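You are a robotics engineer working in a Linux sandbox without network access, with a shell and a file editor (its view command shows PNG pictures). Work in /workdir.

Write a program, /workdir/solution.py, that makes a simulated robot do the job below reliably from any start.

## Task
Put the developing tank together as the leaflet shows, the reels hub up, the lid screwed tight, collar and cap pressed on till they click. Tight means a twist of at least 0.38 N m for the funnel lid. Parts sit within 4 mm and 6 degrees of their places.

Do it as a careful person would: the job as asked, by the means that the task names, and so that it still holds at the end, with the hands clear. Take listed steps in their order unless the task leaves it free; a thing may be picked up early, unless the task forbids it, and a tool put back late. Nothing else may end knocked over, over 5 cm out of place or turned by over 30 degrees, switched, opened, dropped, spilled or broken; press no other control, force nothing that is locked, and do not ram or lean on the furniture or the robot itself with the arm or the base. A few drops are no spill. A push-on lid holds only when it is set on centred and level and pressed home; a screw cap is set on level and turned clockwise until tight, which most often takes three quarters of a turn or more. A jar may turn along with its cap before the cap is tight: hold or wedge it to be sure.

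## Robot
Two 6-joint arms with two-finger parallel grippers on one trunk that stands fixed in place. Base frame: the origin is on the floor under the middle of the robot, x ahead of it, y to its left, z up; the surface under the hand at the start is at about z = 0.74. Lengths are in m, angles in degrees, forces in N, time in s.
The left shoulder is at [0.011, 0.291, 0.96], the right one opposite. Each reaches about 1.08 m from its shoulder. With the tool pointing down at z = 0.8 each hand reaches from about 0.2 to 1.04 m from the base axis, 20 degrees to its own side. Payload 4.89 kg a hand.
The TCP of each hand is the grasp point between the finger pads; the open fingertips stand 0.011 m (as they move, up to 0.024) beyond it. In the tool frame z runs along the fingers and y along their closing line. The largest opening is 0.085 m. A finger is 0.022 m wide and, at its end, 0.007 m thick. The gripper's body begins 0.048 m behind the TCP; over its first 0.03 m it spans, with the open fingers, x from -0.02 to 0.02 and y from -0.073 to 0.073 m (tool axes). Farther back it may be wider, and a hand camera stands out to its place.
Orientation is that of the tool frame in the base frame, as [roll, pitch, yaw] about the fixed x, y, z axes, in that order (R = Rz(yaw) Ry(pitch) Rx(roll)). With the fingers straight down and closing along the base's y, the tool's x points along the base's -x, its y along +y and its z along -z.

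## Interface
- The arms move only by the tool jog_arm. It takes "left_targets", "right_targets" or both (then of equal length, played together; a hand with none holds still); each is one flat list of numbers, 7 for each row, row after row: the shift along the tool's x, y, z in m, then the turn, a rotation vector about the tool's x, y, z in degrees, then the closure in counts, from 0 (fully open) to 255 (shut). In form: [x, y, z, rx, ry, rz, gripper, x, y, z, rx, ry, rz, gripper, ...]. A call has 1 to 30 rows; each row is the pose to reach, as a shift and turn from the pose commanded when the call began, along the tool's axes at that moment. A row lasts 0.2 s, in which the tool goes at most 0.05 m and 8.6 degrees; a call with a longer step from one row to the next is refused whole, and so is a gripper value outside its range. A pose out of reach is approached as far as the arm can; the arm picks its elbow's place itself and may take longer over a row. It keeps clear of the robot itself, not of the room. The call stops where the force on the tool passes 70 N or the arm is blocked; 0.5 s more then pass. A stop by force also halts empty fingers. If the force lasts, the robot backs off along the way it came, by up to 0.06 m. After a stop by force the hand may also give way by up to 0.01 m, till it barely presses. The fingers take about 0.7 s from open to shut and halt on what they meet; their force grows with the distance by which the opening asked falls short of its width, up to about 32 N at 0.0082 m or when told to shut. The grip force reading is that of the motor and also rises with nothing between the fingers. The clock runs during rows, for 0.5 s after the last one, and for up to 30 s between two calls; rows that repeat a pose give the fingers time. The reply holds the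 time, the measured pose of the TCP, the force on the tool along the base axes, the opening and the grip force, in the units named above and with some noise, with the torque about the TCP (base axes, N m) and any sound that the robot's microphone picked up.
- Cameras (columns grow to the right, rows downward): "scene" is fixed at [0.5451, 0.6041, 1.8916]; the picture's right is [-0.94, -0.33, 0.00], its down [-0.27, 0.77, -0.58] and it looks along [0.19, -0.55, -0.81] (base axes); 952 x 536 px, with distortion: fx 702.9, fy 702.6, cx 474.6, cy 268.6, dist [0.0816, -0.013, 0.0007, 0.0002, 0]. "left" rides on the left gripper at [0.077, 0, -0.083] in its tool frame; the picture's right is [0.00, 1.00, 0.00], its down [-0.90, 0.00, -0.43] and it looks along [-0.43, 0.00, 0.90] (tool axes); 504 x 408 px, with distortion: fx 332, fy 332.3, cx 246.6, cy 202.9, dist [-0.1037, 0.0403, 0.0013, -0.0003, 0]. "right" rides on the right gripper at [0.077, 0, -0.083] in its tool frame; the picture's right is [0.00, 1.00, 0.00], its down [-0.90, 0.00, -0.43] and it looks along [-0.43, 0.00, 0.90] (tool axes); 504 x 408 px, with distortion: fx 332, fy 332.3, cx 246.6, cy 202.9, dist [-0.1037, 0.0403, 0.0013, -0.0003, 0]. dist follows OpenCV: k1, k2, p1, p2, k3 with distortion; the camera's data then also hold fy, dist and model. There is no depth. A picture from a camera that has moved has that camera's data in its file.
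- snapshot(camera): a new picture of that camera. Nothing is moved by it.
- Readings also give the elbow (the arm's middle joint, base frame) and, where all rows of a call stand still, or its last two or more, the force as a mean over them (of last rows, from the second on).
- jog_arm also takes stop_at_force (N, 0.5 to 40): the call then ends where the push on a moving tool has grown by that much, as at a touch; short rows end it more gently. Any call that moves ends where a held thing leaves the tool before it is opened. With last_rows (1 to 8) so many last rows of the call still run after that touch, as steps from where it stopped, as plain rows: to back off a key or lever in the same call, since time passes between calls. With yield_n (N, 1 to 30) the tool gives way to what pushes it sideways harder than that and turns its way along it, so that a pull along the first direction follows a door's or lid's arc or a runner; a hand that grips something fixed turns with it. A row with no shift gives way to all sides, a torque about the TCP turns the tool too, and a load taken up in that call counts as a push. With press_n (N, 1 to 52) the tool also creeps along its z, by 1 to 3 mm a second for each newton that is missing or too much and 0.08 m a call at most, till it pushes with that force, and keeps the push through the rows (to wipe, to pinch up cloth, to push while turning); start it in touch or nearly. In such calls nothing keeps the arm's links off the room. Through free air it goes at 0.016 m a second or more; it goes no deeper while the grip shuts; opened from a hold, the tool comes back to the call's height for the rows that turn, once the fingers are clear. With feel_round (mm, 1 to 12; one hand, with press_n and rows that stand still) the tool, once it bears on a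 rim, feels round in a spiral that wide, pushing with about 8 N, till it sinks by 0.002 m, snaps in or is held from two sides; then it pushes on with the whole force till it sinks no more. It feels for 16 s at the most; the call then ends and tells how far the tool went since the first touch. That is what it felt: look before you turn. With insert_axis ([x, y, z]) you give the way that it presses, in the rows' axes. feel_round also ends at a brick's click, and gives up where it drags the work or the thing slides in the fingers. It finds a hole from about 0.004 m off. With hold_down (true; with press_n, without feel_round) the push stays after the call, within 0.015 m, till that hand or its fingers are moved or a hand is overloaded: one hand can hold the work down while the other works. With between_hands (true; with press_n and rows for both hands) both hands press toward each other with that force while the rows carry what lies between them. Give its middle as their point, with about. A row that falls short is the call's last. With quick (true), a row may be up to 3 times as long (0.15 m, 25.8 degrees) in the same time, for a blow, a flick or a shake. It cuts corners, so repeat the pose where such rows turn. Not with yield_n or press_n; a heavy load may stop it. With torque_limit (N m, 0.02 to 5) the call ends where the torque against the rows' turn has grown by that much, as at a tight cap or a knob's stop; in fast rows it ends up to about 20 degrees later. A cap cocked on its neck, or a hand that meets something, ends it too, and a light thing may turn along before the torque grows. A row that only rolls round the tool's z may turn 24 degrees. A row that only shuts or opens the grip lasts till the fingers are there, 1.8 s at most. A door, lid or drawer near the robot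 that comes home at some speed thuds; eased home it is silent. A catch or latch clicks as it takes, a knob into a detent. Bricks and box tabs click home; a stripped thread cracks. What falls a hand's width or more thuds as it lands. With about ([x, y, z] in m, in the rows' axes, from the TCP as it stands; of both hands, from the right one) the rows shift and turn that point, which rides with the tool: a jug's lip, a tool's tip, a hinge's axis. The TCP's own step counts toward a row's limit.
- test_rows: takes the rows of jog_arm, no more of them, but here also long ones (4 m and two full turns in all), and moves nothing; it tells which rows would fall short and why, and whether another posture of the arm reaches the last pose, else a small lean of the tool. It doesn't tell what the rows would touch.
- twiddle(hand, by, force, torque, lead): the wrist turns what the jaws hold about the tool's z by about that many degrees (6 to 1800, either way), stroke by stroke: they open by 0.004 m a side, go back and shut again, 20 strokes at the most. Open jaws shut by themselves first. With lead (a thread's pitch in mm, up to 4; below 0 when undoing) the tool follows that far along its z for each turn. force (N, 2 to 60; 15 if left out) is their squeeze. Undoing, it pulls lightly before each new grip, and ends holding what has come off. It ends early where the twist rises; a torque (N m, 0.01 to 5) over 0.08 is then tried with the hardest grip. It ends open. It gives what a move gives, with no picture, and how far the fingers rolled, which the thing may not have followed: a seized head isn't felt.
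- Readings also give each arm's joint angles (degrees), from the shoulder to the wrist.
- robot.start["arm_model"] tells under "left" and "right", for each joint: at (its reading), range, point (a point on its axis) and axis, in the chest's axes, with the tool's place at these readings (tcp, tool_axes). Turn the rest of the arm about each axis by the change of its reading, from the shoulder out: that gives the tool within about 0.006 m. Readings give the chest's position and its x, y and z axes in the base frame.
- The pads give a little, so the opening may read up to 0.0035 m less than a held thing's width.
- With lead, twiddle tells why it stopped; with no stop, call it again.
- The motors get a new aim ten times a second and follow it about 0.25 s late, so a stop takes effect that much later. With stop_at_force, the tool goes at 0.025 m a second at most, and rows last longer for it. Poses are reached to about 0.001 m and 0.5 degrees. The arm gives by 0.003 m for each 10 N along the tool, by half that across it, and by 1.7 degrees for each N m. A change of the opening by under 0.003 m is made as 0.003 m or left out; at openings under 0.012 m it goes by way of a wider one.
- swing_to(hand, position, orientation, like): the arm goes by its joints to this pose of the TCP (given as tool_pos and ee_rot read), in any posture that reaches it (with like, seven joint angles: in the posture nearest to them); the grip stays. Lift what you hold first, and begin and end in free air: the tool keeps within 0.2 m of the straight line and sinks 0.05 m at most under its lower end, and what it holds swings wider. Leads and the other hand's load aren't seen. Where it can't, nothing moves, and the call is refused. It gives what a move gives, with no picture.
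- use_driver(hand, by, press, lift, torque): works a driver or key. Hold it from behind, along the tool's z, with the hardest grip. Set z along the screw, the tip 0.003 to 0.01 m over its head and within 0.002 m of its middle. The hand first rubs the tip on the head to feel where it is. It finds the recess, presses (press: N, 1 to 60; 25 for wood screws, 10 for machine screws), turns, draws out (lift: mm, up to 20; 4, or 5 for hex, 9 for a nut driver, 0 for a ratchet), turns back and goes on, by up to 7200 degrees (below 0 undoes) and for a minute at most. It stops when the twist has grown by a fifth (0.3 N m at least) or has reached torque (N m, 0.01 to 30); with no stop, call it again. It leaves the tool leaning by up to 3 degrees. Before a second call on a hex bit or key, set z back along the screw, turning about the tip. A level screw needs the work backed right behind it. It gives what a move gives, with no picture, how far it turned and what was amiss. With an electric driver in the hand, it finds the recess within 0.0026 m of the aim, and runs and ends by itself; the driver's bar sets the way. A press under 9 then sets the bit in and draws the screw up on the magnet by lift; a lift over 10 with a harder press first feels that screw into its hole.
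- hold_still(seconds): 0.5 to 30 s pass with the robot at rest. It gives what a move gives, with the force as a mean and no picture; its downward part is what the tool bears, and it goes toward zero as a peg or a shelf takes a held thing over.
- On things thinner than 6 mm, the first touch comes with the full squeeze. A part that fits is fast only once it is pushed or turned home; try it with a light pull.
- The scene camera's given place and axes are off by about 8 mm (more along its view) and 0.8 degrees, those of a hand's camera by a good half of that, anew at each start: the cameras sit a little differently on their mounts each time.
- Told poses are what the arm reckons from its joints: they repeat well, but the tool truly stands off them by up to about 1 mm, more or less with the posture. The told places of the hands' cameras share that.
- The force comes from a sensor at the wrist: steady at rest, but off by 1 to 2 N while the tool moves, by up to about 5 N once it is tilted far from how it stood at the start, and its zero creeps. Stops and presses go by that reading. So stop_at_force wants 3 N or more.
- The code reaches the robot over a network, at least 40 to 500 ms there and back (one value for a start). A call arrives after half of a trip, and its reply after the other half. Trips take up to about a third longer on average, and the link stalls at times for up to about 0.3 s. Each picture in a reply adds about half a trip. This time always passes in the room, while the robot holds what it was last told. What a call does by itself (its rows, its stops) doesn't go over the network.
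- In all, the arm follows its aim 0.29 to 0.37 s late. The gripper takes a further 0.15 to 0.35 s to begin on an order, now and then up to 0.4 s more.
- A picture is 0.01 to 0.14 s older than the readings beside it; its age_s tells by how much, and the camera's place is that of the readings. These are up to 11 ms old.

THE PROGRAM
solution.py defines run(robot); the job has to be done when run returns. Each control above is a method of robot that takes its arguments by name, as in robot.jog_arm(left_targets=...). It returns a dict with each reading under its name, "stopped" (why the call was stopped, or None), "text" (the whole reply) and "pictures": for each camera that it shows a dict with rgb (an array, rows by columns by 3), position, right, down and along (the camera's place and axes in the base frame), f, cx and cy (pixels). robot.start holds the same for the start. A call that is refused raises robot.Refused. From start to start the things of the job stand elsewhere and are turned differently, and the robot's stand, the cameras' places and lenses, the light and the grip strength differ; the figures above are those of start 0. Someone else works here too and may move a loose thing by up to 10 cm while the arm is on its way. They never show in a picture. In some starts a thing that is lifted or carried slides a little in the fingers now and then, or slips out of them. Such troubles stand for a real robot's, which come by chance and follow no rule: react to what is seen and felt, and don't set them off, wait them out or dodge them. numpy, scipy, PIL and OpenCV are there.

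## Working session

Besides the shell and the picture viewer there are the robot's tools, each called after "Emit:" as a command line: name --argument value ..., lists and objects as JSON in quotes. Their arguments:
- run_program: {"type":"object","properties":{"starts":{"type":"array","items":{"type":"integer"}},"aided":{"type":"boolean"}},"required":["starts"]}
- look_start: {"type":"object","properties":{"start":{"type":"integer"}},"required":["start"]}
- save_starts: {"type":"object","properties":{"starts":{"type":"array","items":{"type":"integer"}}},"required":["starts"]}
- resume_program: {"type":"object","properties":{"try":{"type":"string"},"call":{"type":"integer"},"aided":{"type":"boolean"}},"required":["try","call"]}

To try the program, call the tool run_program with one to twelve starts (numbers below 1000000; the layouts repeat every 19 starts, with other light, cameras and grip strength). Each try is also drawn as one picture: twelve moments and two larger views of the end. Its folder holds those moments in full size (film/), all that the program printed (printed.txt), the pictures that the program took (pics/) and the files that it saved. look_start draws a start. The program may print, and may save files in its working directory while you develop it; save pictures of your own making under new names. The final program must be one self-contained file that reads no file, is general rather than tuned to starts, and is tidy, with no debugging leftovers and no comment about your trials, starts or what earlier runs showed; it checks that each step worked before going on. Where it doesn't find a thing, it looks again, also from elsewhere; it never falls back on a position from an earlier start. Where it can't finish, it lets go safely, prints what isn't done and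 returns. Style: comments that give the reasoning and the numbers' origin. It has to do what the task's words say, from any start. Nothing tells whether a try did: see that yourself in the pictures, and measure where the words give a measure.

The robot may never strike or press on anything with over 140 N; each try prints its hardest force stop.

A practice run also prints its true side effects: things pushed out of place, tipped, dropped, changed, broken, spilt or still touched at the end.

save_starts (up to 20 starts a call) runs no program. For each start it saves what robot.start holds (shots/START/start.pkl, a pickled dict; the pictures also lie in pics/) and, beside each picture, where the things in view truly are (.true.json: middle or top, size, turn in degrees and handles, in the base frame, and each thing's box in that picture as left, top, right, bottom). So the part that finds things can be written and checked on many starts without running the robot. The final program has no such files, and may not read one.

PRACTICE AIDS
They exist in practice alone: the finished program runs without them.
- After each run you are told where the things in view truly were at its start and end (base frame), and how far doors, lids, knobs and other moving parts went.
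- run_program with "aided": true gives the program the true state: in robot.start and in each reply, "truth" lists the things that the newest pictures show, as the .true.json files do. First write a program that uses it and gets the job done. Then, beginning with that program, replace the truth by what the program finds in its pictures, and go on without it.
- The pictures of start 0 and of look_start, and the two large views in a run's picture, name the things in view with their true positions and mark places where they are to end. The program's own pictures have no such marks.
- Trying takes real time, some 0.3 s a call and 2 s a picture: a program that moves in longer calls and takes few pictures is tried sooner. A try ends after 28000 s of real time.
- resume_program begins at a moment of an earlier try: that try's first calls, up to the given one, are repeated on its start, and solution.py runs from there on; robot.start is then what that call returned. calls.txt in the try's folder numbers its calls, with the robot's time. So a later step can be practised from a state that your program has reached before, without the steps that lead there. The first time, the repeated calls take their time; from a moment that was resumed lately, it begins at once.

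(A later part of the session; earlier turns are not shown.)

View /workdir/runs/025_start28/film.png

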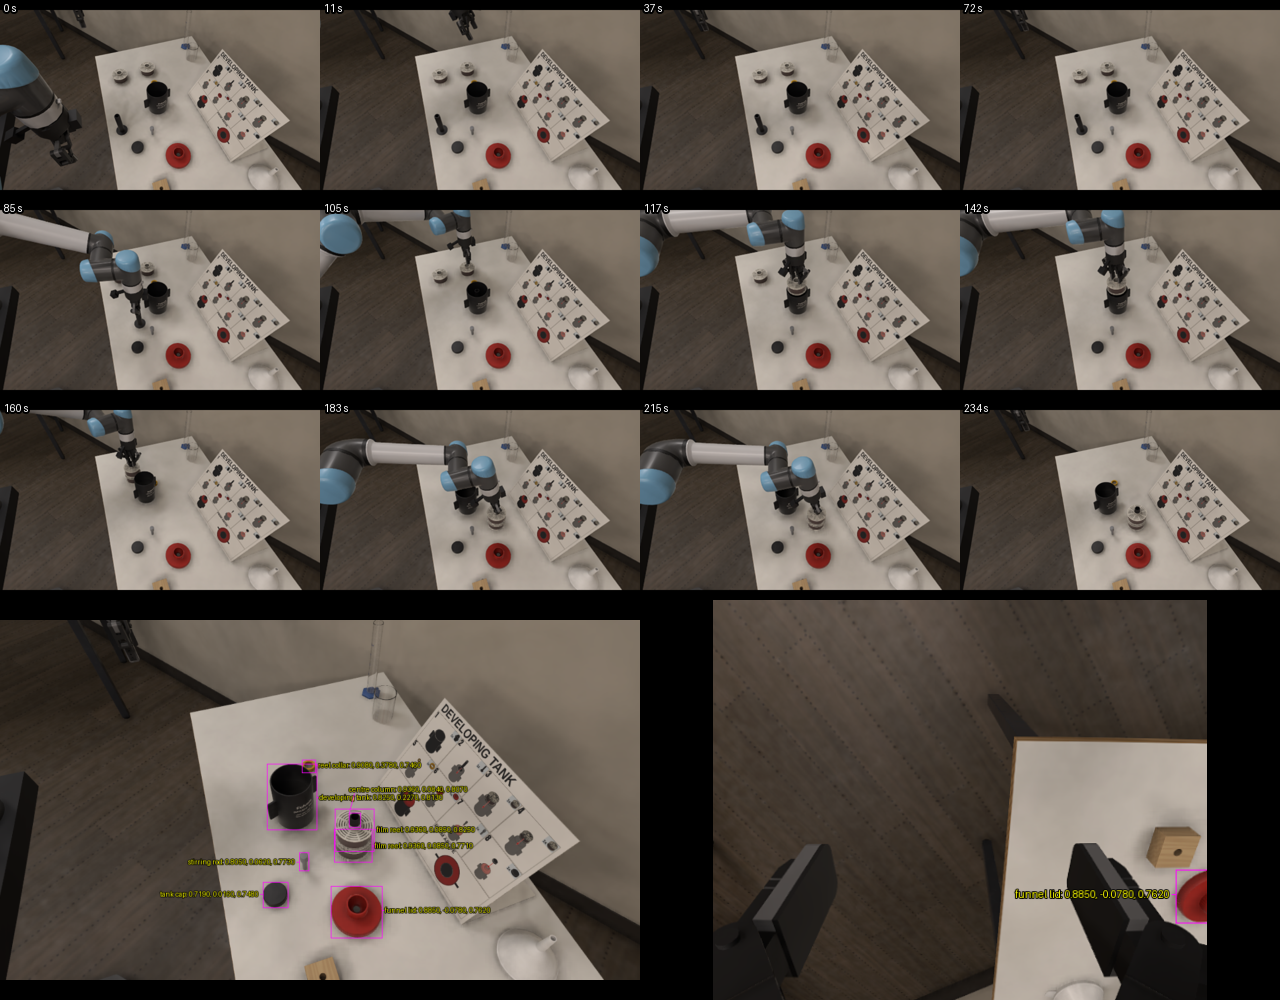

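```bash
cd /workdir; ls; wc -l dev/*.py; cat build.py; cat ed.py
```

```text
build.py
dev
dev_bak1
dev_bak2
dev_bak3
ed.py
geo.py
lg.sh
mont.py
pics
runs
shots
sl.sh
solution.py
start0
t1.py
t10.py
t11.py
t12.py
t13.py
t14.py
t15.py
t16.py
t17.py
t18.py
t19.py
t2.py
t20.py
t21.py
t22.py
t23.py
t3.py
t4.py
t5.py
t6.py
t7.py
t8.py
t9.py
v
vi.py
vis.py
    37 dev/dbg.py
    16 dev/e10.py
    28 dev/e11.py
    14 dev/e12.py
    18 dev/e13.py
    23 dev/e2.py
    32 dev/e3.py
    35 dev/e4.py
    25 dev/e5.py
     8 dev/e6.py
    19 dev/e7.py
    14 dev/e8.py
    35 dev/e9.py
    56 dev/lib0.py
   187 dev/p1_arm.py
   293 dev/p2_see.py
   137 dev/p2b_find.py
   201 dev/p3_plan.py
   390 dev/p4_bench.py
   303 dev/p5_job.py
    41 dev/sab.py
  1912 total
import sys,re
P=['p1_arm','p2_see','p2b_find','p3_plan','p4_bench','p5_job']
src=[open(f'/workdir/dev/{p}.py').read() for p in P]
if 'final' in sys.argv:
    s=''.join(src)
    s=''.join(l for l in s.splitlines(True) if not re.match(r'\s+(note|log|keep_view|note_truth|finish_debug)\(',l))
else:
    s=src[0]+open('/workdir/dev/dbg.py').read()+''.join(src[1:])
    s=s.replace('job = Job(robot)','job = Job(Spy(robot))')
    s=s.replace('def run(robot):','def run(robot):\n    try:\n        run0(robot)\n    finally:\n        pickle.dump(KEPT, open("views.pkl", "wb"))\n\n\ndef run0(robot):')
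    for a in sys.argv[1:]: s+=open(a).read()
open('/workdir/solution.py','w').write(s)
compile(s,'s','exec'); print(len(s.splitlines()),'lines')
def sub(f,a,b,n=1):
    f='/workdir/dev/'+dict(p1='p1_arm',p2='p2_see',p2b='p2b_find',p3='p3_plan',p4='p4_bench',p5='p5_job').get(f,f)+'.py'
    s=open(f).read(); assert s.count(a)>=1,(f,a); open(f,'w').write(s.replace(a,b,n))
def cut(f,a,b,new):
    """replace from the start of a up to the start of b"""
    f='/workdir/dev/'+dict(p1='p1_arm',p2='p2_see',p2b='p2b_find',p3='p3_plan',p4='p4_bench',p5='p5_job').get(f,f)+'.py'
    s=open(f).read(); i=s.index(a); j=s.index(b,i) if b else len(s); open(f,'w').write(s[:i]+new+s[j:])
```

```bash
cd /workdir; cat dev/p1_arm.py dev/p4_bench.py
```

```text
import cv2
import numpy as np
from scipy.optimize import least_squares
from scipy.spatial.transform import Rotation

TABLE = 0.74
UP = np.array([0.0, 0.0, 1.0])
FULL_OPEN = 0.0853


class Setback(Exception):
    """Something went wrong that another attempt may mend."""


class GiveUp(Exception):
    """The job can't be finished."""


def unit(v):
    return v / np.maximum(np.linalg.norm(v, axis=-1, keepdims=True), 1e-12)


def turn(rotvec):
    return Rotation.from_rotvec(rotvec).as_matrix()


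def tool_axes(yaw, pitch):
    """Tool frame with a level closing line.  At yaw 0, pitch 0 the fingers point down and the
    camera looks ahead; a positive pitch swings the fingers towards where the camera looks."""
    cy, sy = np.cos(np.radians(yaw)), np.sin(np.radians(yaw))
    cp, sp = np.cos(np.radians(pitch)), np.sin(np.radians(pitch))
    return np.array([[-cy * cp, -sy, cy * sp], [-sy * cp, cy, sy * sp], [-sp, 0.0, -cp]])


def upright_pitch(axis):
    """The tool's pitch at which an axis, given in the tool's frame, points straight up."""
    return np.degrees(np.arctan2(-axis[0], -axis[2]))


def pose(p, yaw, pitch=0.0):
    return np.array([p[0], p[1], p[2], yaw, pitch], float)


def between(a, b, step=0.04, degrees=7.5):
    """Poses from just after a to b, at most step metres and so many degrees apart."""
    d = b - a
    count = int(np.ceil(max(np.linalg.norm(d[:3]) / step, np.hypot(d[3], d[4]) / degrees) - 1e-6))
    return [a + d * i / count for i in range(1, count + 1)]


def counts(opening):
    return int(np.clip(round(255 * (1 - opening / FULL_OPEN)), 0, 255))


def tip_length(opening):
    """How far the fingertips stand beyond the TCP: they swing on 57 mm links, from 11 mm when
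    open to 24 mm when shut."""
    return 0.0113 + 0.057 * (np.cos(np.arcsin(opening / 0.114 - 0.087)) - 0.75)


class Arm:
    """One arm: its readings, its reach and its moves."""

    def __init__(self, robot, side):
        self.robot, self.side = robot, side
        self.sign = 1.0 if side == "left" else -1.0
        model = robot.start["arm_model"][side]
        point = np.array(model["point"]) + robot.start["chest position"]
        across = np.array(model["axis"][1])
        self.base = point[0]
        flat = point - np.outer((point - self.base) @ across, across)
        self.upper, self.fore = np.linalg.norm(flat[3] - flat[1]), np.linalg.norm(flat[4] - flat[3])
        self.offset = abs((point[5] - self.base) @ across)
        tcp = np.array(model["tcp"]) + robot.start["chest position"]
        self.hand = (tcp - point[5]) @ model["tool_axes"][2]
        self.wrist = np.linalg.norm(np.cross(tcp - point[5], model["tool_axes"][2]))
        self.closure = 0
        self.heard = ""
        self.take(robot.start)
        self.aim, self.plan = (self.p, self.R), self.pose
        # The camera is rigid on the hand; mount is the correction that calibration finds for it.
        camera = robot.start["pictures"][side]
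        axes = np.column_stack([camera[k] for k in ("right", "down", "along")])
        self.camera_at = self.R.T @ (camera["position"] - self.p)
        self.camera_axes = Rotation.from_matrix(self.R.T @ axes).as_matrix()
        self.mount = np.zeros(6)
        self.load = None        # the part in the fingers, in the tool's axes
        self.hold = None        # the grip that it is held by
        self.bias = None        # what a fit of the load in a picture is off by
        self.rest = None        # upward force and twist with nothing touched

    def take(self, reply):
        """Keep this arm's readings of a reply."""
        side = self.side
        self.p = np.array(reply[side + "_tool_pos"])
        self.R = Rotation.from_euler("xyz", reply[side + "_ee_rot"], degrees=True).as_matrix()
        self.force = np.array(reply[side + "_ft_force"])
        self.torque = np.array(reply[side + "_torque"])
        self.opening = reply[side + "_opening"]
        self.stopped = reply["stopped"]
        self.heard += str(reply.get("heard", ""))
        # The yaw is kept unwrapped, on the same side of the wrist's end stops as the last joint.
        yaw = np.degrees(np.arctan2(-self.R[0, 1], self.R[1, 1]))
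        joints = reply[side + "_joint angles"]
        about = self.sign * (joints[6] - joints[0])
        yaw += 360 * np.round((about - yaw) / 360)
        self.pose = pose(self.p, yaw, np.degrees(np.arctan2(-self.R[2, 0], -self.R[2, 2])))

    def links(self, q):
        """Where the arm's joints lie at a pose: (elbow, forearm's end, wrist 1, wrist 2), the
        share of the arm's full stretch that it takes, and the last joint's angle."""
        R = tool_axes(q[3], q[4])
        wrist2 = q[:3] - self.hand * R[:, 2]
        d = wrist2 - self.base
        plane = np.arctan2(d[1], d[0]) + self.sign * np.arcsin(self.offset / np.hypot(d[0], d[1]))
        out = np.array([np.cos(plane), np.sin(plane), 0.0])
        across = np.array([-out[1], out[0], 0.0])
        fifth = unit(np.cross(R[:, 2], across))
        wrist1 = wrist2 - self.wrist * fifth
        end = wrist1 + self.sign * self.offset * across
        span = np.linalg.norm(end - self.base)
        along = (end - self.base) / span
        a = (span ** 2 + self.upper ** 2 - self.fore ** 2) / (2 * span)
        elbow = self.base + a * along + np.sqrt(max(self.upper ** 2 - a * a, 0)) * np.cross(along, across)
        roll = np.degrees(np.arctan2(-fifth @ R[:, 1], -fifth @ R[:, 0]))
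        roll += 360 * np.round((q[3] - np.degrees(plane) - roll) / 360)
        return np.array([elbow, end, wrist1, wrist2]), span / (self.upper + self.fore), roll

    def reaches(self, q):
        """At 99.2 % of the full stretch the elbow is still bent by 14 degrees; the last joint
        ends at 175 degrees."""
        _, stretch, roll = self.links(q)
        return stretch <= 0.992 and abs(roll) <= 170

    def yaw_at(self, place, roll):
        """The yaw over a place at which the last joint stands at this angle."""
        return roll - self.links(pose((*place[:2], 0.95), 0))[2]

    def jog(self, rows, **options):
        """Run rows of (place, axes); False if the move was stopped.  The robot counts rows from
        the pose last commanded, which it doesn't tell.  So that pose is tracked: after a plain
        move it is the last row, drawn a little towards the reading, and else the reading."""
        p, R = self.aim
        flat = [float(v) for row_p, row_R in rows
                for v in (*R.T @ (row_p - p), *Rotation.from_matrix(R.T @ row_R).as_rotvec(degrees=True), self.closure)]
        self.take(self.robot.jog_arm(**{self.side + "_targets": flat}, **options))
        p, R = rows[-1]
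        shift, twist = self.p - p, Rotation.from_matrix(R.T @ self.R).as_rotvec()
        plain = not self.stopped and "press_n" not in options
        share = 0.3 if plain and np.linalg.norm(shift) < 0.0015 and np.linalg.norm(twist) < 0.015 else 1.0
        self.aim = p + share * shift, R @ turn(share * twist)
        self.plan = self.plan if plain else self.pose
        log(self, options)
        if self.dropped():
            raise Setback("the " + self.load.kind + " slipped out of the fingers")
        return not self.stopped

    def dropped(self):
        return self.load is not None and self.opening < self.hold.width / 2

    def follow(self, path, step=0.04, **options):
        """Go through these poses; False if the move was stopped."""
        corners, self.plan = [self.pose, *path], path[-1]
        rows = [(q[:3], tool_axes(q[3], q[4])) for a, b in zip(corners, path) for q in between(a, b, step) or [b]]
        return all(self.jog(rows[i:i + 30], **options) for i in range(0, len(rows), 30))

    def grip(self, opening):
        """Set the fingers' opening; 0 shuts them with the full force."""
        self.closure = counts(opening)
        self.jog([self.aim])

    def rise(self, by):
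        self.follow([self.plan + [0, 0, by, 0, 0]])

    def back_off(self, by):
        self.follow([self.plan - np.r_[by * self.R[:, 2], 0, 0]])

    def held(self):
        """The load as it lies in the base frame."""
        return self.load.moved(self.p, self.R)

    def own(self, part):
        """A part as it lies in the tool's frame."""
        return part.moved(-self.R.T @ self.p, self.R.T)

    def picture(self):
        return self.robot.snapshot(camera=self.side)["pictures"][self.side]


# ------------------------------------------------------------- looking, moving, picking up

KINDS = ("lid", "reel", "reel", "collar", "tank", "column", "cap", "rod")    # the plainest to see first
# Poses for the left arm, mirrored for the right: straight down over the table's front, and leaning
# out over its back.  Their yaws differ widely, which is what tells a camera's mount.
SURVEY = [(0.68, 0.42, 1.10, 0, 0), (0.92, 0.40, 1.07, 150, -25), (0.88, 0.10, 1.07, 135, -25),
          (0.68, 0.12, 1.10, 0, 0), (0.80, 0.25, 1.00, -90, 0)]
SECOND_LOOK = [(0.70, 0.50, 0.98, -30, 0), (0.95, 0.48, 0.99, 170, -25), (0.95, 0.22, 0.99, 150, -25),
               (0.90, 0.02, 0.99, 135, -25), (0.72, 0.02, 0.98, 30, 0), (0.72, 0.27, 0.98, 0, 0)]
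PARKED = (0.55, 0.55, 1.10, 0, 0)
MIRROR = np.array([1, -1, 1, -1, 1])
LEANS = (0, 10, 20, 30, 40)     # degrees; a hand that leans outwards reaches farther
TOUCH = 4.0     # N; the wrist's reading is off by up to 2 N while it moves


class Bench:
    """What is known of the table, and how the arms move things about on it."""

    def __init__(self, robot):
        self.robot = robot
        self.arms = [Arm(robot, side) for side in ("left", "right")]
        self.busy = list(self.arms)     # the arms that are not parked
        self.loose = []                 # parts that stand on the table, the tank among them
        self.fitted = []                # parts that are in or on the tank
        self.lifted = None              # the part in a hand, at the place that it was taken from
        self.astray = None              # a part that has left the hand and hasn't been seen since
        self.vouched = None             # a part that was missed from close by, but then found unmoved
        self.whim = None                # after repeated setbacks, a random generator that varies the grasps
        self.ground = np.zeros(GRID.shape[:2], int)     # 1 bare, -1 taken by something else, 0 not seen

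    @property
    def tank(self):
        return next((p for p in self.loose if p.kind == "tank"), None)

    def besides(self, part=None):
        """The other parts on the table."""
        return [p for p in self.loose + (self.fitted if self.tank else []) if p is not part]

    def neighbours(self, part):
        """The other parts, less those that would move along with this one."""
        return [p for p in self.besides(part) if part is not self.tank or p in self.loose]

    def room(self, target=None):
        return Room(self.neighbours(target), self.ground, target, self.whim)

    def marks(self, part):
        """What a part can be seen by: itself, but the tank also by what stands out of it, and only
        by its lid once that is on."""
        on = {p.kind: p for p in self.fitted if part.kind == "tank"}
        return [on["lid"]] if "lid" in on else [part] + [on[kind] for kind in ("collar", "column") if kind in on]

    def grip_for(self, part):
        if part not in self.marks(part):
            return CLOSED_TANK_GRIP
        return GRIPS[part.kind] if part.upright() else LYING_GRIPS[part.kind][0]

    def place(self, part, p, axis=UP):
        """Note a part's new place; what is fitted goes along with the tank."""
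        for other in self.fitted if part.kind == "tank" else ():
            other.p = other.p + p - part.p
        part.p, part.axis = np.array(p), axis

    def place_by_mark(self, part, mark, seen):
        self.place(part, part.p + seen.p - mark.p, seen.axis)

    # -- moving

    def park(self, arm):
        if arm in self.busy:
            self.move(arm, np.array(PARKED) * (1 if arm.side == "left" else MIRROR))
            self.busy.remove(arm)

    def travel(self, arm, goal):
        """Bring an arm to a pose; only one arm is over the table at a time."""
        for other in self.arms:
            if other is not arm:
                self.park(other)
        self.busy = [arm]
        self.move(arm, goal)

    def move(self, arm, goal):
        path = self.room().route(arm, goal)
        if path is None:
            raise Setback("no free way for the arm")
        if not arm.follow(path or [goal]):
            raise Setback("the arm was stopped: " + arm.stopped)
        arm.rest = arm.force[2], arm.torque[2]

    # -- looking

    def look(self, arm):
        view = View(arm.picture(), arm)
        keep_view(view, arm)
        if arm.load:
            self.watch_load(arm, view)
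            view.free = view.uncovered([arm.held()])
        return view

    def fit_load(self, arm, view, slide=0.0, pivot=0):
        """The load's sighting, from a start that much lower and so many degrees round the fingertips.
        Between flat pads it can sink, and turn about their closing line; the rod shows too little of
        itself to tell a slight turn."""
        tips, R = arm.p + 0.015 * arm.R[:, 2], turn(np.radians(pivot) * arm.R[:, 1])
        trial = arm.held().moved(tips - R @ tips - slide * UP, R)
        return sight(trial, view, self.loose, 0.001, [UP], [arm.R[:, 1]] if pivot or trial.kind != "rod" else [])

    def watch_load(self, arm, view):
        """Follow the load if it has slid in the fingers; one that was lifted by its end may swing far.
        The fit is compared with one made while the part still stood on the table, so that the
        model's own errors drop out."""
        starts, least = [(slide, 0) for slide in np.arange(-0.006, 0.021, 0.002)], 0.5
        if arm.hold.along:
            starts, least = [(slide, pivot) for slide in (0, 0.004) for pivot in range(-35, 36, 5)], 0.3
        fits = [self.fit_load(arm, view, *start) for start in starts]
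        seen = fits[np.argmax([fit.quality() - 5 * abs(slide) - 0.1 * bool(pivot) for fit, (slide, pivot) in zip(fits, starts)])]
        now = arm.own(seen.part)
        note('load', now.kind, arm.opening, (now.p + arm.bias[0] - arm.load.p) * 1e3, 'tilt', np.degrees(now.axis + arm.bias[1] - arm.load.axis)[0].round(1), round(seen.shown, 2), round(seen.quality(), 2), 'was', truth_error(arm.held()))
        if seen.quality() > 0.5 and seen.shown > least:
            arm.load = Part(now.kind, now.p + arm.bias[0], unit(now.axis + arm.bias[1]))
        note('   now', truth_error(arm.held()))

    def note_ground(self, view):
        """Keep what a view shows of the table between the parts.  A place is taken if something
        shows both at its foot and at the clutter's height."""
        shown = view.uncovered(self.besides())
        foot, top = (view.project(grid_at(z)) for z in (TABLE, CLUTTER_TOP - 0.006))
        self.ground[sample(view.bare * shown, foot) > 0.9] = 1
        self.ground[np.minimum(sample(view.taken * shown, foot), sample(view.taken * shown, top)) > 0.9] = -1
        for x, y, radius, _ in columns_of(self.loose):
            self.ground[np.linalg.norm(GRID - (x, y), axis=2) < radius + 0.004] = 1

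    def tour(self, poses):
        views = []
        for arm in self.arms:
            for q in poses:
                self.travel(arm, np.array(q) * (1 if arm.side == "left" else MIRROR))
                views.append(self.look(arm))
        return views

    def look_round(self, arm, place):
        """Views of a place from three sides.  A load is put down first, well away from there."""
        if arm.load:
            self.ground[(np.linalg.norm(GRID - place[:2], axis=2) < 0.18) & (self.ground > 0)] = 0
            self.put_away(arm)
        arm.closure, views = 0, []
        for roll in np.copysign(120, arm.links(arm.plan)[2]) * np.array([1, 0, -1]):
            self.travel(arm, Room.within_reach(arm, pose((*place[:2], 1.04), arm.yaw_at(place, roll))))
            views.append(self.look(arm))
        return views

    def survey(self):
        """Find all parts, and calibrate both hand cameras on them."""
        views, mounts, found = [], [arm.mount for arm in self.arms], []
        for poses in (SURVEY, SECOND_LOOK):
            if len(found) < 3:
                views, found = views + self.tour(poses), []
                for kind in KINDS[:5]:
                    hit = find(kind, views, [part for part, _ in found], slack=0.008)
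                    found += [hit[:2]] if hit else []
        if len(found) < 3:
            raise GiveUp("the parts can't be found on the table")
        calibrate(found, mounts)
        for view in views:
            view.free = view.unmasked()
        self.loose, missing = [part for part, _ in found], list(KINDS)
        for part in self.loose:
            missing.remove(part.kind)
        for kind in missing:
            self.loose.append(self.search(kind, views, self.loose, [lambda: self.tour(SECOND_LOOK)]))
        calibrate([(p, confirm(p, views, self.besides(p), 0.003)[0]) for p in self.loose], mounts)
        for view in views:
            self.note_ground(view)

    def search(self, kind, views, others, tours, foot=TABLE, fallen=False):
        """Find a part, standing or toppled, in these views.  Failing that, they are replaced by
        those of one tour after the other."""
        for tour in [None, *tours]:
            if tour:
                views[:] = tour()
            hits = [find(kind, views, others, foot=foot)]
            if SHAPES[kind].lying and (fallen or not hits[0]):
                hits.append(find(kind, views, others, lying=True))
            if any(hits):
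                return max(filter(None, hits), key=lambda hit: hit[2])[0]
        raise GiveUp("the " + kind + " can't be found")

    def refind(self, arm, part):
        """Look for a part that has left its place: from high over it, round about, then everywhere."""
        mark = self.marks(part)[0]
        self.travel(arm, Room.within_reach(arm, pose((*part.p[:2], 1.06), arm.plan[3], np.clip(arm.plan[4], -25, 25))))
        views = [self.look(arm)]
        tours = [lambda: self.look_round(arm, part.p), lambda: self.tour(SURVEY), lambda: self.tour(SECOND_LOOK)]
        seen = self.search(mark.kind, views, self.neighbours(part), tours, TABLE if mark is part else mark.p[2], fallen=True)
        note('refound', part.kind, (seen.p - mark.p) * 1e3, seen.axis, truth_error(seen))
        self.place_by_mark(part, mark, seen)
        for view in views:
            self.note_ground(view)

    def sight_best(self, part, view, within):
        """The mark that a part shows best by, and its sighting."""
        return max(((mark, sight(mark, view, self.besides(mark), within)) for mark in self.marks(part)),
                   key=lambda pair: pair[1].shown * pair[1].quality())

    def spot(self, arm, part):
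        """Look at a part from close by, correct its place and return the view.  One that is over
        3 mm off may still be on the move, so it takes a second look.  One that doesn't show is looked
        for; if that finds it unmoved, it only shows badly from here, and next time that is let pass."""
        vouched, self.vouched = self.vouched is part, None
        for _ in range(3):
            view = self.look(arm)
            mark, seen = self.sight_best(part, view, 0.007)
            note('spot', mark.kind, (seen.part.p - mark.p) * 1e3, round(seen.shown, 2), round(seen.quality(), 2), truth_error(seen.part))
            if seen.shown < 0.2 or seen.quality() < 0.5:
                break
            moved = np.linalg.norm(seen.part.p - mark.p)
            self.place_by_mark(part, mark, seen.part)
            if moved < 0.003:
                self.note_ground(view)
                return view
        if vouched:
            return view
        before = part.p
        self.refind(arm, part)
        self.vouched = part if np.linalg.norm(part.p - before) < 0.002 else None
        raise Setback("the " + part.kind + " wasn't seen where it had been")

    # -- handling

    def grasp(self, arm, part, grip, yaw, pitch):
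        """Grip a loose part, and measure how it sits in the fingers."""
        arm.closure = counts(grip.opening)
        self.travel(arm, grip.hover(part, yaw, pitch))
        self.spot(arm, part)
        path = [grip.hover(part, yaw, pitch), grip.pose(part, yaw, pitch)]
        if not arm.follow(path, stop_at_force=TOUCH + 1) and np.linalg.norm(arm.p - path[1][:3]) > 0.003:
            arm.follow(path[:1])
            raise Setback("the fingers met something on the way to the " + part.kind)
        arm.grip(0)
        if abs(arm.opening - grip.width) > 0.003:
            arm.grip(grip.opening)
            arm.follow(path[:1])
            raise Setback("the " + part.kind + " wasn't gripped well")
        # The fingers centre the part along their closing line.
        across = arm.R[:, 1]
        off = across @ (arm.p - part.p - grip.along * part.axis) - grip.aside
        self.place(part, part.p + off * across * [1, 1, 0], part.axis)
        view = self.look(arm)
        mark, seen = self.sight_best(part, view, 0.004)
        note('gripped', part.kind, arm.opening, (seen.part.p - mark.p) * 1e3, round(seen.shown, 2), round(seen.quality(), 2), truth_error(seen.part))
        if seen.quality() > 0.45:
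            self.place_by_mark(part, mark, seen.part)
        self.loose.remove(part)
        self.lifted, arm.load, arm.hold = part, arm.own(part), grip
        fit = self.fit_load(arm, view)
        own = arm.own(fit.part if fit.quality() > 0.45 else part)
        arm.bias = arm.load.p - own.p, arm.load.axis - own.axis

    def pick(self, arm, part, grip, yaw, pitch):
        """Grip a part and lift it.  One that has come to rest against another is first drawn 6 mm
        clear of it: on its way up it would catch under a fin, a flange or the lid."""
        self.grasp(arm, part, grip, yaw, pitch)
        own, others = columns_of([part]), self.room().columns
        if len(others) and part.lowest() < TABLE + 0.01:
            apart = own[:, None, :2] - others[:, :2]
            gaps = np.linalg.norm(apart, axis=2) - own[:, 2:3] - others[:, 2]
            away = max(0.006 - gaps.min(), 0) * unit(apart.reshape(-1, 2)[gaps.argmin()])
            if away.any():
                arm.follow([Room.within_reach(arm, arm.plan + [*away, 0.004, 0, 0])], stop_at_force=2 * TOUCH)
        arm.rise(0.02)

    @staticmethod
    def carrying(load, foot, yaw, axis=UP):
        """The pose that holds a load with its foot at this place and its axis this way."""
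        pitch = upright_pitch(load.axis) - upright_pitch(axis @ tool_axes(yaw, 0))
        return pose(foot - tool_axes(yaw, pitch) @ load.p, yaw, pitch)

    def lower(self, arm, touches, deepest, enough):
        """Lower the load till it is at the deepest height or meets something; True if it is then
        low enough.  A stop takes 0.25 s, so round the heights where it may touch it goes at 10 mm/s."""
        start = z = arm.plan[2] - hanging(arm.load, arm.plan) - TABLE
        path = []
        while z > deepest:
            slow = [touch + 0.006 for touch in touches if touch - 0.004 < z]
            z = max(deepest, z - 0.002 if any(z <= begin + 1e-6 for begin in slow) else max([z - 0.04] + slow))
            path.append(arm.plan + [0, 0, z - start, 0, 0])
        arm.follow(path, stop_at_force=TOUCH)
        note('lowered', arm.load.kind, round(arm.held().lowest() - TABLE, 4), enough, arm.force)
        if arm.held().lowest() > TABLE + enough:
            self.look(arm)      # it may have slid in the fingers, and so be lower than thought
        return arm.held().lowest() <= TABLE + enough

    def unload(self, arm, height=TABLE, axis=UP):
        """Take the load off the arm's books, as resting under the hand with its foot at this height."""
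        part, self.lifted = self.lifted, None
        self.place(part, np.r_[arm.held().p[:2], height], axis)
        arm.load = None
        return part

    def set_down(self, arm, there, yaws):
        """Put the load on the table as planned, at the best of these (cost, yaw, pitch) that takes
        little turning."""
        yaw = min(yaws, key=lambda way: way[0] + abs(way[1] - arm.plan[3]) / 600)[1]
        over = there.p + 0.025 * UP
        self.travel(arm, self.carrying(arm.load, over, yaw, there.axis))
        self.look(arm)
        self.move(arm, self.carrying(arm.load, over, yaw, there.axis))
        if not self.lower(arm, [0], -0.004, 0.005):
            self.ground[np.linalg.norm(GRID - there.p[:2], axis=2) < 0.02] = -1
            arm.rise(0.02)
            raise Setback("something is in the way on the table")
        self.loose.append(self.unload(arm, there.p[2], there.axis))
        arm.grip(arm.hold.opening)
        arm.back_off(self.grip_for(self.loose[-1]).depth(there))

    def berth(self, arm, part, grip, own_axis, pitch, worth, suits):
        """The best free place where an arm can put a part down at this pitch (own_axis is the
        part's axis in the tool's frame): the part as it would be there, and the ways to get it so.
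        worth rates places, and suits(part, room) must hold.  None if there is no such place."""
        others, shape = self.neighbours(part), part.shape
        axes = [tool_axes(yaw, pitch) @ own_axis for yaw in range(0, 360, 45)]
        if axes[0][2] > 0.9:
            axes, grip, radius, lift = [UP], self.grip_for(part) if part.upright() else GRIPS[part.kind], shape.girth, 0
        else:
            radius, lift = shape.height / 2 + 0.01, shape.lying[0]
        places, gaps = Room(others, self.ground).spots(radius)
        places = places[np.argsort(-worth(places) - 3 * np.minimum(gaps, 0.04))]
        near = np.linalg.norm(places - arm.base[:2], axis=1) < 0.9 + 0.004 * abs(pitch)
        for place in places[near][:60]:
            for axis in axes:
                there = Part(part.kind, [*(place - axis[:2] * shape.height / 2), TABLE + lift], axis)
                room = Room(others, self.ground, there)
                ways = room.grasps(arm, there, grip, [pitch]) if suits(there, room) else []
                ways = [way for way in ways if axis @ tool_axes(*way[1:]) @ own_axis > 0.9]
                if ways:
                    return there, ways
        return None

    def shift(self, part, grip, leans, worth, suits, lying=False):
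        """Put a part at a better place, upright or left lying, with the first of these leans of the
        hand that reaches both; False if none does."""
        room = self.room(part)
        for lean in leans:
            options = {}
            for arm in self.arms:
                for cost, yaw, pitch in room.grasps(arm, part, grip, {lean, -lean}):
                    own_axis = part.axis @ tool_axes(yaw, pitch)
                    options.setdefault((arm, round(upright_pitch(own_axis))), (cost, yaw, pitch, own_axis))
            for (arm, upright), (_, yaw, pitch, own_axis) in sorted(options.items(), key=lambda option: option[1][0]):
                down = pitch if lying else upright
                berth = abs(down) < 85 and self.berth(arm, part, grip, own_axis, down, worth, suits)
                if berth:
                    note('relay', part.kind, arm.side, yaw, pitch, down, berth[0].p, berth[0].axis)
                    self.pick(arm, part, grip, yaw, pitch)
                    self.set_down(arm, *berth)
                    return True
        return False

    def relay(self, part, worth, suits):
        """Bring a part a step nearer to standing at a place that suits.  A toppled one is turned up
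        on the way, with the hand leaning by about 45 degrees first one way, then the other; where
        it doesn't lie right for that, it is laid anew.  If it is hemmed in, a neighbour has to go."""
        def can_stand(there, room):
            return any(abs(upright_pitch(there.axis @ tool_axes(yaw, pitch))) < 60 for arm in self.arms
                       for _, yaw, pitch in room.grasps(arm, there, self.grip_for(there), [45, -45]))

        def away(places):
            return np.minimum(np.linalg.norm(places - part.p[:2], axis=1), 0.2) - np.linalg.norm(places - other.p[:2], axis=1) / 3

        if self.shift(part, self.grip_for(part), LEANS if part.upright() else (45, 30), worth, suits):
            return
        for grip in () if part.upright() else LYING_GRIPS[part.kind]:
            if self.shift(part, grip, LEANS, worth, can_stand, lying=True):
                return
        middle = part.p + part.axis * part.shape.height / 2
        for other in sorted(self.loose, key=lambda p: np.linalg.norm((p.p - middle)[:2]) - p.shape.girth):
            close = np.linalg.norm((other.p - middle)[:2]) - other.shape.girth < 0.1
            if other is not part and close and self.shift(other, self.grip_for(other), LEANS, away, lambda *_: True):
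                return
        raise GiveUp("the " + part.kind + " is out of reach")

    def put_away(self, arm):
        """Put the load down at a free place nearby: upright, or else as it is."""
        for pitch in (upright_pitch(arm.load.axis), arm.plan[4]):
            berth = abs(pitch) < 85 and self.berth(arm, self.lifted, arm.hold, arm.load.axis, pitch,
                                                   lambda places: -np.linalg.norm(places - arm.p[:2], axis=1), lambda *_: True)
            if berth:
                return self.set_down(arm, *berth)
        raise GiveUp("there is no room to put the " + arm.load.kind + " down")
```

```bash
cd /workdir; cat dev/p5_job.py
```

```text
# ---------------------------------------------------------------------------------- the job

class Step:
    """One step of the leaflet.  All heights are those of the part's foot over the table: seat is
    where it ends, release where the fingers let go, and touches where it may first meet something.
    opening frees the part without touching the tank.  rings are the edges that show it in its seat."""

    def __init__(self, kind, seat, release, touches, opening, rings):
        self.kind, self.seat, self.release, self.touches, self.opening = kind, seat, release, touches, opening
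        self.rings, self.grip = rings, GRIPS[kind]
        self.hover = 0.012 + (0.176 if kind in ("rod", "cap") else 0.146)    # over the lid's neck or the rim


# The gripper's links would meet the tank's rim before the first reel is down, and the fingers
# don't fit into the lid's neck with the rod: these two slide the rest of the way, guided.
STEPS = [Step("column", 0.004, 0.004, [0.012, 0.004], 0.04, [(0.0085, 0.134, "deep", 1)]),
         Step("reel", 0.008, 0.060, [0.146, 0.138], 0.043, [(0.0455, 0.0415, "deep", -1)]),
         Step("reel", 0.062, 0.062, [0.146, 0.138, 0.062], 0.043, SHAPES["reel"].rings),
         Step("collar", 0.116, 0.118, [0.138, 0.118], 0.046, [(0.0187, 0.0135, "yellow", 1), (0.0133, 0.0135, "yellow", -1)]),
         Step("lid", 0.132, 0.135, [0.146, 0.135], 0.07, [(0.0563, 0.0145, "red", 1), (0.0203, 0.044, "dark", 1)]),
         Step("rod", 0.105, 0.127, [0.176, 0.15, 0.14], 0.03, [(0.0096, 0.065, "deep", -1)]),
         Step("cap", 0.164, 0.1655, [0.176, 0.1655], 0.075, [(0.028, 0.0135, "red", -1)])]
TIGHT = 0.5     # N m: a third over the 0.38 asked, and under the 0.7 at which the fingers slip
HOLD_DOWN = 50  # N: so pressed, the tank holds on the table up to about 0.65 N m
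GIVE = 0.0005   # m by which the arm and the fingers give for each N along the tool
WOUND = 160     # degrees of the wrist's last joint, from which its whole range is left for screwing


class Job(Bench):

    def serves(self, arm, step, place):
        """Whether an arm reaches over a tank at this place with the step's part upright."""
        height = TABLE + step.hover + step.grip.tip + tip_length(step.grip.width)
        return arm.links(pose((*place[:2], height), 0))[1] <= 0.988

    def fetch(self, step):
        """Get the step's part upright into a hand that reaches the tank, and return that arm."""
        for arm in self.arms:
            if arm.load:
                if arm.load.kind == step.kind and abs(upright_pitch(arm.load.axis)) < 5 and self.serves(arm, step, self.tank.p):
                    return arm
                self.put_away(arm)

        def serving():
            return [arm for arm in self.arms if self.serves(arm, step, self.tank.p)]

        def ways(part, room):
            """The lid is best taken as it will be set on, so that the wrist needn't turn on the way."""
            return [(cost - 0.2 * (arm in self.busy) + (step.kind == "lid") * abs(yaw - arm.yaw_at(self.tank.p, WOUND)) / 600,
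                     yaw, arm, part) for arm in serving() for cost, yaw, _ in room.grasps(arm, part, step.grip, [0])]

        def worth(places):
            reach = np.min([np.linalg.norm(places - arm.base[:2], axis=1) for arm in serving()], axis=0)
            return -0.3 * np.linalg.norm(places - part.p[:2], axis=1) - 10 * np.maximum(reach - 0.87, 0)

        for _ in range(6):
            if not serving():
                hazard = self.room(self.tank).hazard(SHAPES["column"])
                self.relay(self.tank, lambda places: -np.linalg.norm(places - self.tank.p[:2], axis=1) - hazard[cell(places)] / 2,
                           lambda there, _: any(self.serves(arm, STEPS[0], there.p + [0.008, 0, 0]) for arm in self.arms))
                continue
            parts = [p for p in self.loose if p.kind == step.kind]
            direct = [way for part in parts if part.upright() for way in ways(part, self.room(part))]
            if direct:
                _, yaw, arm, part = min(direct, key=lambda way: way[0])
                self.pick(arm, part, step.grip, yaw, 0)
                return arm
            part = min(parts, key=lambda p: np.linalg.norm(p.p - self.tank.p))
            self.relay(part, worth, ways)
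        raise Setback("no hand reaches both the " + step.kind + " and the tank")

    def aim_at_tank(self, arm, step):
        """Look past the load at the tank, and return the pose that holds it over its place.  The
        tank shows best some 95 mm to one side and a little towards the camera; there the load is
        kept clear of its rim, and if possible over bare table."""
        hazard, looks = self.room().hazard(arm.load.shape), []
        distance = max(0.094, arm.load.shape.radius + 0.056)
        for roll in range(WOUND, -100 if step.kind == "lid" else -WOUND, -15):
            yaw = arm.yaw_at(self.tank.p, roll)
            for side in (1, -1):
                foot = self.tank.p + UP * (step.hover + 0.03) - distance * tool_axes(yaw, 0) @ [0.43, side * 0.9, 0]
                q = self.carrying(arm.load, foot, yaw)
                rows = max(abs(yaw - arm.plan[3]) / 7.5, np.linalg.norm((q - arm.plan)[:2]) / 0.04)
                cost = rows * hazard[cell(np.linspace(arm.plan[:2], foot[:2], 30))].mean() + 3 * hazard[cell(foot[:2])]
                looks.append((cost + 200 * max(arm.links(q)[1] - 0.992, 0) + (step.kind == "lid" and roll < 130), q))
        look = min(looks, key=lambda look: look[0])[1]
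        if arm.load.shape.lying and arm.held().lowest() < TABLE + 0.05:
            corner = self.room().bend(arm, arm.plan, look, rising=True)
            note('ramp', arm.plan[:2], corner[:2], look[:2])
            self.travel(arm, pose((*corner[:2], arm.plan[2] + 0.003), *corner[3:]))
        self.travel(arm, Room.within_reach(arm, look))
        view = self.spot(arm, self.tank)
        centre = self.tank.p
        if step.kind in ("reel", "collar"):
            column = self.fitted[0]
            seen = sight(column, view, self.besides(column), outline=False)
            note('column top', (seen.part.p - column.p) * 1e3, (seen.part.p - self.tank.p) * 1e3, round(seen.shown, 2), round(seen.quality(), 2))
            if seen.shown > 0.5 and seen.quality() > 0.6:
                column.p = seen.part.p
            centre = column.p
        return self.carrying(arm.load, np.r_[centre[:2], TABLE + step.hover], look[3])

    def insert(self, arm, step):
        """Bring the load to its place; the fingers stay on it."""
        over = self.aim_at_tank(arm, step)
        if not arm.reaches(over) or abs(over[4]) > 5:
            raise Setback("the " + step.kind + " has to be gripped anew")
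        arm.follow([Room.within_reach(arm, q) for q in between(arm.plan, over + [0, 0, 0.015, 0, 0])] + [over])
        arm.heard = ""
        slides = step.release > step.seat + 0.005
        if not self.lower(arm, step.touches, step.release - (0 if slides else 0.004), step.release + (0.006 if step.kind == "column" else 0.003)):
            arm.follow([over + [0, 0, 0.005, 0, 0]])
            raise Setback("the " + step.kind + " caught on the way in")

    def ease(self, arm):
        """Draw the hand up till it no longer presses."""
        for _ in range(4):
            if arm.force[2] - arm.rest[0] > 3:
                arm.follow([arm.pose + [0, 0, GIVE * (arm.force[2] - arm.rest[0] - 1), 0, 0]])
                arm.plan = arm.pose

    def press_home(self, arm, part, step):
        """Press a part on with the fingertips till it clicks; they straddle the column's top."""
        top = TABLE + step.release + part.shape.height + (0.003 if part.kind == "cap" else 0)
        for force in (35, 50):
            if "snap" not in arm.heard:
                arm.follow([pose((*part.p[:2], top + 0.004 + tip_length(0.03)), arm.plan[3])])
                arm.grip(0.03)
                arm.jog([arm.aim] * 8, press_n=force)
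                note('pressed', part.kind, round(arm.p[2] - tip_length(0.03) - top, 4), arm.heard)
                self.ease(arm)
                arm.grip(0.036)
        if "snap" not in arm.heard:
            raise Setback("the " + part.kind + " didn't click")

    def screw(self, arm, lid):
        """Turn the lid clockwise about its own axis.  The hand presses the tank onto the table, so
        that it can't turn along: lightly while the thread takes, then hard."""
        held = arm.own(Part("lid", np.r_[lid.p[:2], arm.p[2] - 0.04]))

        def turn_by(angle, pace, force, **limit):
            if arm.force[2] - arm.rest[0] < 0.8 * force:
                arm.jog([arm.aim] * 6, press_n=force)
            foot, angle = held.moved(*arm.aim).p, min(angle, arm.links(arm.pose)[2] + 168)
            path = [self.carrying(held, foot, arm.pose[3] - a) for a in np.linspace(0, angle, int(angle / pace) + 2)[1:]]
            arm.jog([(q[:3], tool_axes(q[3], q[4])) for q in path], press_n=force, **limit)
            self.place(self.tank, np.r_[held.moved(arm.p, arm.R).p[:2], TABLE])
            return arm.torque[2] - arm.rest[1]

        twist, wary, turned = turn_by(45, 7.5, 12), 0, 45
        while turned < 900:     # the thread is some 250 degrees long, and may begin a turn later
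            if arm.links(arm.pose)[2] < -160:
                self.regrip(arm, held)
            yaw = arm.pose[3]
            if wary or twist > 0.25:
                # Past the seat the twist grows by 0.027 N m a degree.  A stop by torque comes late
                # and turns the hand back, so the rest goes in steps, with a reading after each.
                twist = turn_by(np.clip((TIGHT + 0.04 - twist) / 0.027, 2, 6), 2, HOLD_DOWN)
                wary = max(wary - 1, 0)
                if twist >= TIGHT:
                    note('tight', twist, turned)
                    return
            else:
                twist = turn_by(170, 6, HOLD_DOWN, torque_limit=0.12)
                wary = 4 if arm.stopped else 0      # so many steps tell the seat from a rough spot
            turned += max(yaw - arm.pose[3], 6)
        raise GiveUp("the lid didn't come tight")

    def regrip(self, arm, held):
        """Let go of the lid, wind the wrist back and take it again."""
        self.ease(arm)
        foot = held.moved(arm.p, arm.R).p + 0.001 * UP
        arm.grip(0.06)
        arm.follow([self.carrying(held, foot, yaw) for yaw in np.linspace(arm.pose[3], arm.yaw_at(self.tank.p, WOUND), 45)])
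        arm.grip(0)

    def fasten(self, arm, step):
        """Let go of the part in its seat, screwed or pressed on if it is one of those."""
        if arm.load:
            self.astray = self.unload(arm, TABLE + step.seat)
        try:
            if step.kind == "lid":
                self.screw(arm, self.astray)
        finally:
            self.ease(arm)
            arm.grip(step.opening)
        if step.kind in ("collar", "cap"):
            self.press_home(arm, self.astray, step)

    def over_tank(self, arm, step):
        """Draw the hand out, and yield views of the tank from up to three sides."""
        height = TABLE + max(0.205, step.seat + SHAPES[step.kind].height + 0.06)
        arm.rise(max(height - arm.plan[2], 0.02))
        roll = arm.links(arm.plan)[2]
        for more in (0, 90, 180):
            q = pose((*self.tank.p[:2], arm.plan[2]), arm.yaw_at(self.tank.p, roll - np.copysign(more, roll)))
            if more or np.linalg.norm((q - arm.plan)[:2]) > 0.015:
                arm.follow([Room.within_reach(arm, q) for q in between(arm.plan, q)])
            yield self.look(arm)

    def seated(self, step, view):
        """Whether the view shows the stray part in its seat, to about 3 mm.  Its rings then show at
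        0.4 or more, and by chance at up to 0.2."""
        part = self.astray
        mark = self.marks(self.tank)[0] if part.kind != "lid" else Part("lid", self.tank.p + step.seat * UP)
        others = [p for p in self.besides(mark) if p is not part]
        seen = sight(mark, view, others + [part] * (part.kind != "lid"), 0.007, np.eye(3) if part.kind == "lid" else LEVEL)
        note('inspect', part.kind, 'tank', (seen.part.p - mark.p) * 1e3, round(seen.shown, 2), round(seen.quality(), 2))
        note_truth()
        if seen.shown > 0.2 and seen.quality() > 0.5 and abs(seen.part.p[2] - mark.p[2]) < 0.006:
            self.place(self.tank, self.tank.p + (seen.part.p - mark.p) * [1, 1, 0])
        self.place(part, self.tank.p + step.seat * UP)
        tries = [Edges(part.moved(z * UP, np.eye(3)), view, self.besides(), rings=step.rings, outline=False) for z in (-0.002, 0.001, 0.004)]
        clarity = max([edges.match(view, 0.002 * edges.per_metre)[1] for edges in tries if len(edges.uv) > 8], default=0)
        note('   clarity', part.kind, round(clarity, 2))
        if clarity > 0.3:
            part.p = sight(part, view, self.besides(), 0.002, rings=step.rings, outline=False).part.p
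        note('   offset', (part.p - self.tank.p) * 1e3)
        return clarity > 0.3

    def recover(self, step):
        """Find the part that has got away.  If that is the step's part and it has fallen into its
        seat, return the arm that is ready to go on with it."""
        arm = self.busy[0]
        if arm.dropped():
            self.astray = self.unload(arm)
        part = self.astray
        if not part:
            return None
        if part.kind == step.kind and np.linalg.norm((arm.p - self.tank.p)[:2]) < 0.08 + part.shape.radius:
            views = []
            for view in self.over_tank(arm, step):
                views.append(view)
                if self.seated(step, view):
                    return self.resume(arm, step)
        arm.rise(0.02)
        arm.grip(FULL_OPEN)
        self.loose.append(part)
        self.astray = None
        self.refind(arm, part)
        return None

    def resume(self, arm, step):
        arm.grip(step.opening)
        if step.kind == "lid":
            lid, self.astray = self.astray, None
            lid.p[2] = TABLE + step.release
            self.loose.append(lid)
            self.grasp(arm, lid, step.grip, arm.yaw_at(self.tank.p, WOUND), 0)
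        return arm

    def do(self, step):
        for attempt in range(16):
            self.whim = np.random.default_rng(attempt) if attempt > 1 else None
            try:
                arm = self.recover(step)
                if not arm:
                    arm = self.fetch(step)
                    self.insert(arm, step)
                self.fasten(arm, step)
                if not any(self.seated(step, view) for view in self.over_tank(arm, step)):
                    raise Setback("the " + step.kind + " isn't seen in its place")
                self.fitted.append(self.astray)
                self.astray = None
                return
            except Setback as trouble:
                print("Trying again:", trouble)
                note('SETBACK', trouble)
        raise GiveUp("the " + step.kind + " could not be fitted")

    def leave(self):
        """Put down what a hand still holds, if need be just where it is, and draw both arms back."""
        for arm in self.arms:
            for attempt in range(4):
                try:
                    if arm.dropped():
                        self.unload(arm)
                    if arm.load and attempt < 2:
                        self.put_away(arm)
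                    elif arm.load:
                        self.lower(arm, [0], -0.004, 1.0)
                        self.unload(arm)
                        arm.grip(arm.hold.opening)
                        arm.back_off(0.05)
                    self.park(arm)
                except (GiveUp, Setback, self.robot.Refused) as trouble:
                    print("While drawing back:", trouble)


def run(robot):
    job = Job(robot)
    try:
        job.survey()
        for step in STEPS:
            note('STEP', step.kind)
            job.do(step)
        print("The tank is put together.")
    except (GiveUp, Setback, robot.Refused) as trouble:
        print("Stopped, because " + str(trouble) + ". Not fitted:", ", ".join(step.kind for step in STEPS[len(job.fitted):]))
    job.leave()
    finish_debug(job)
```

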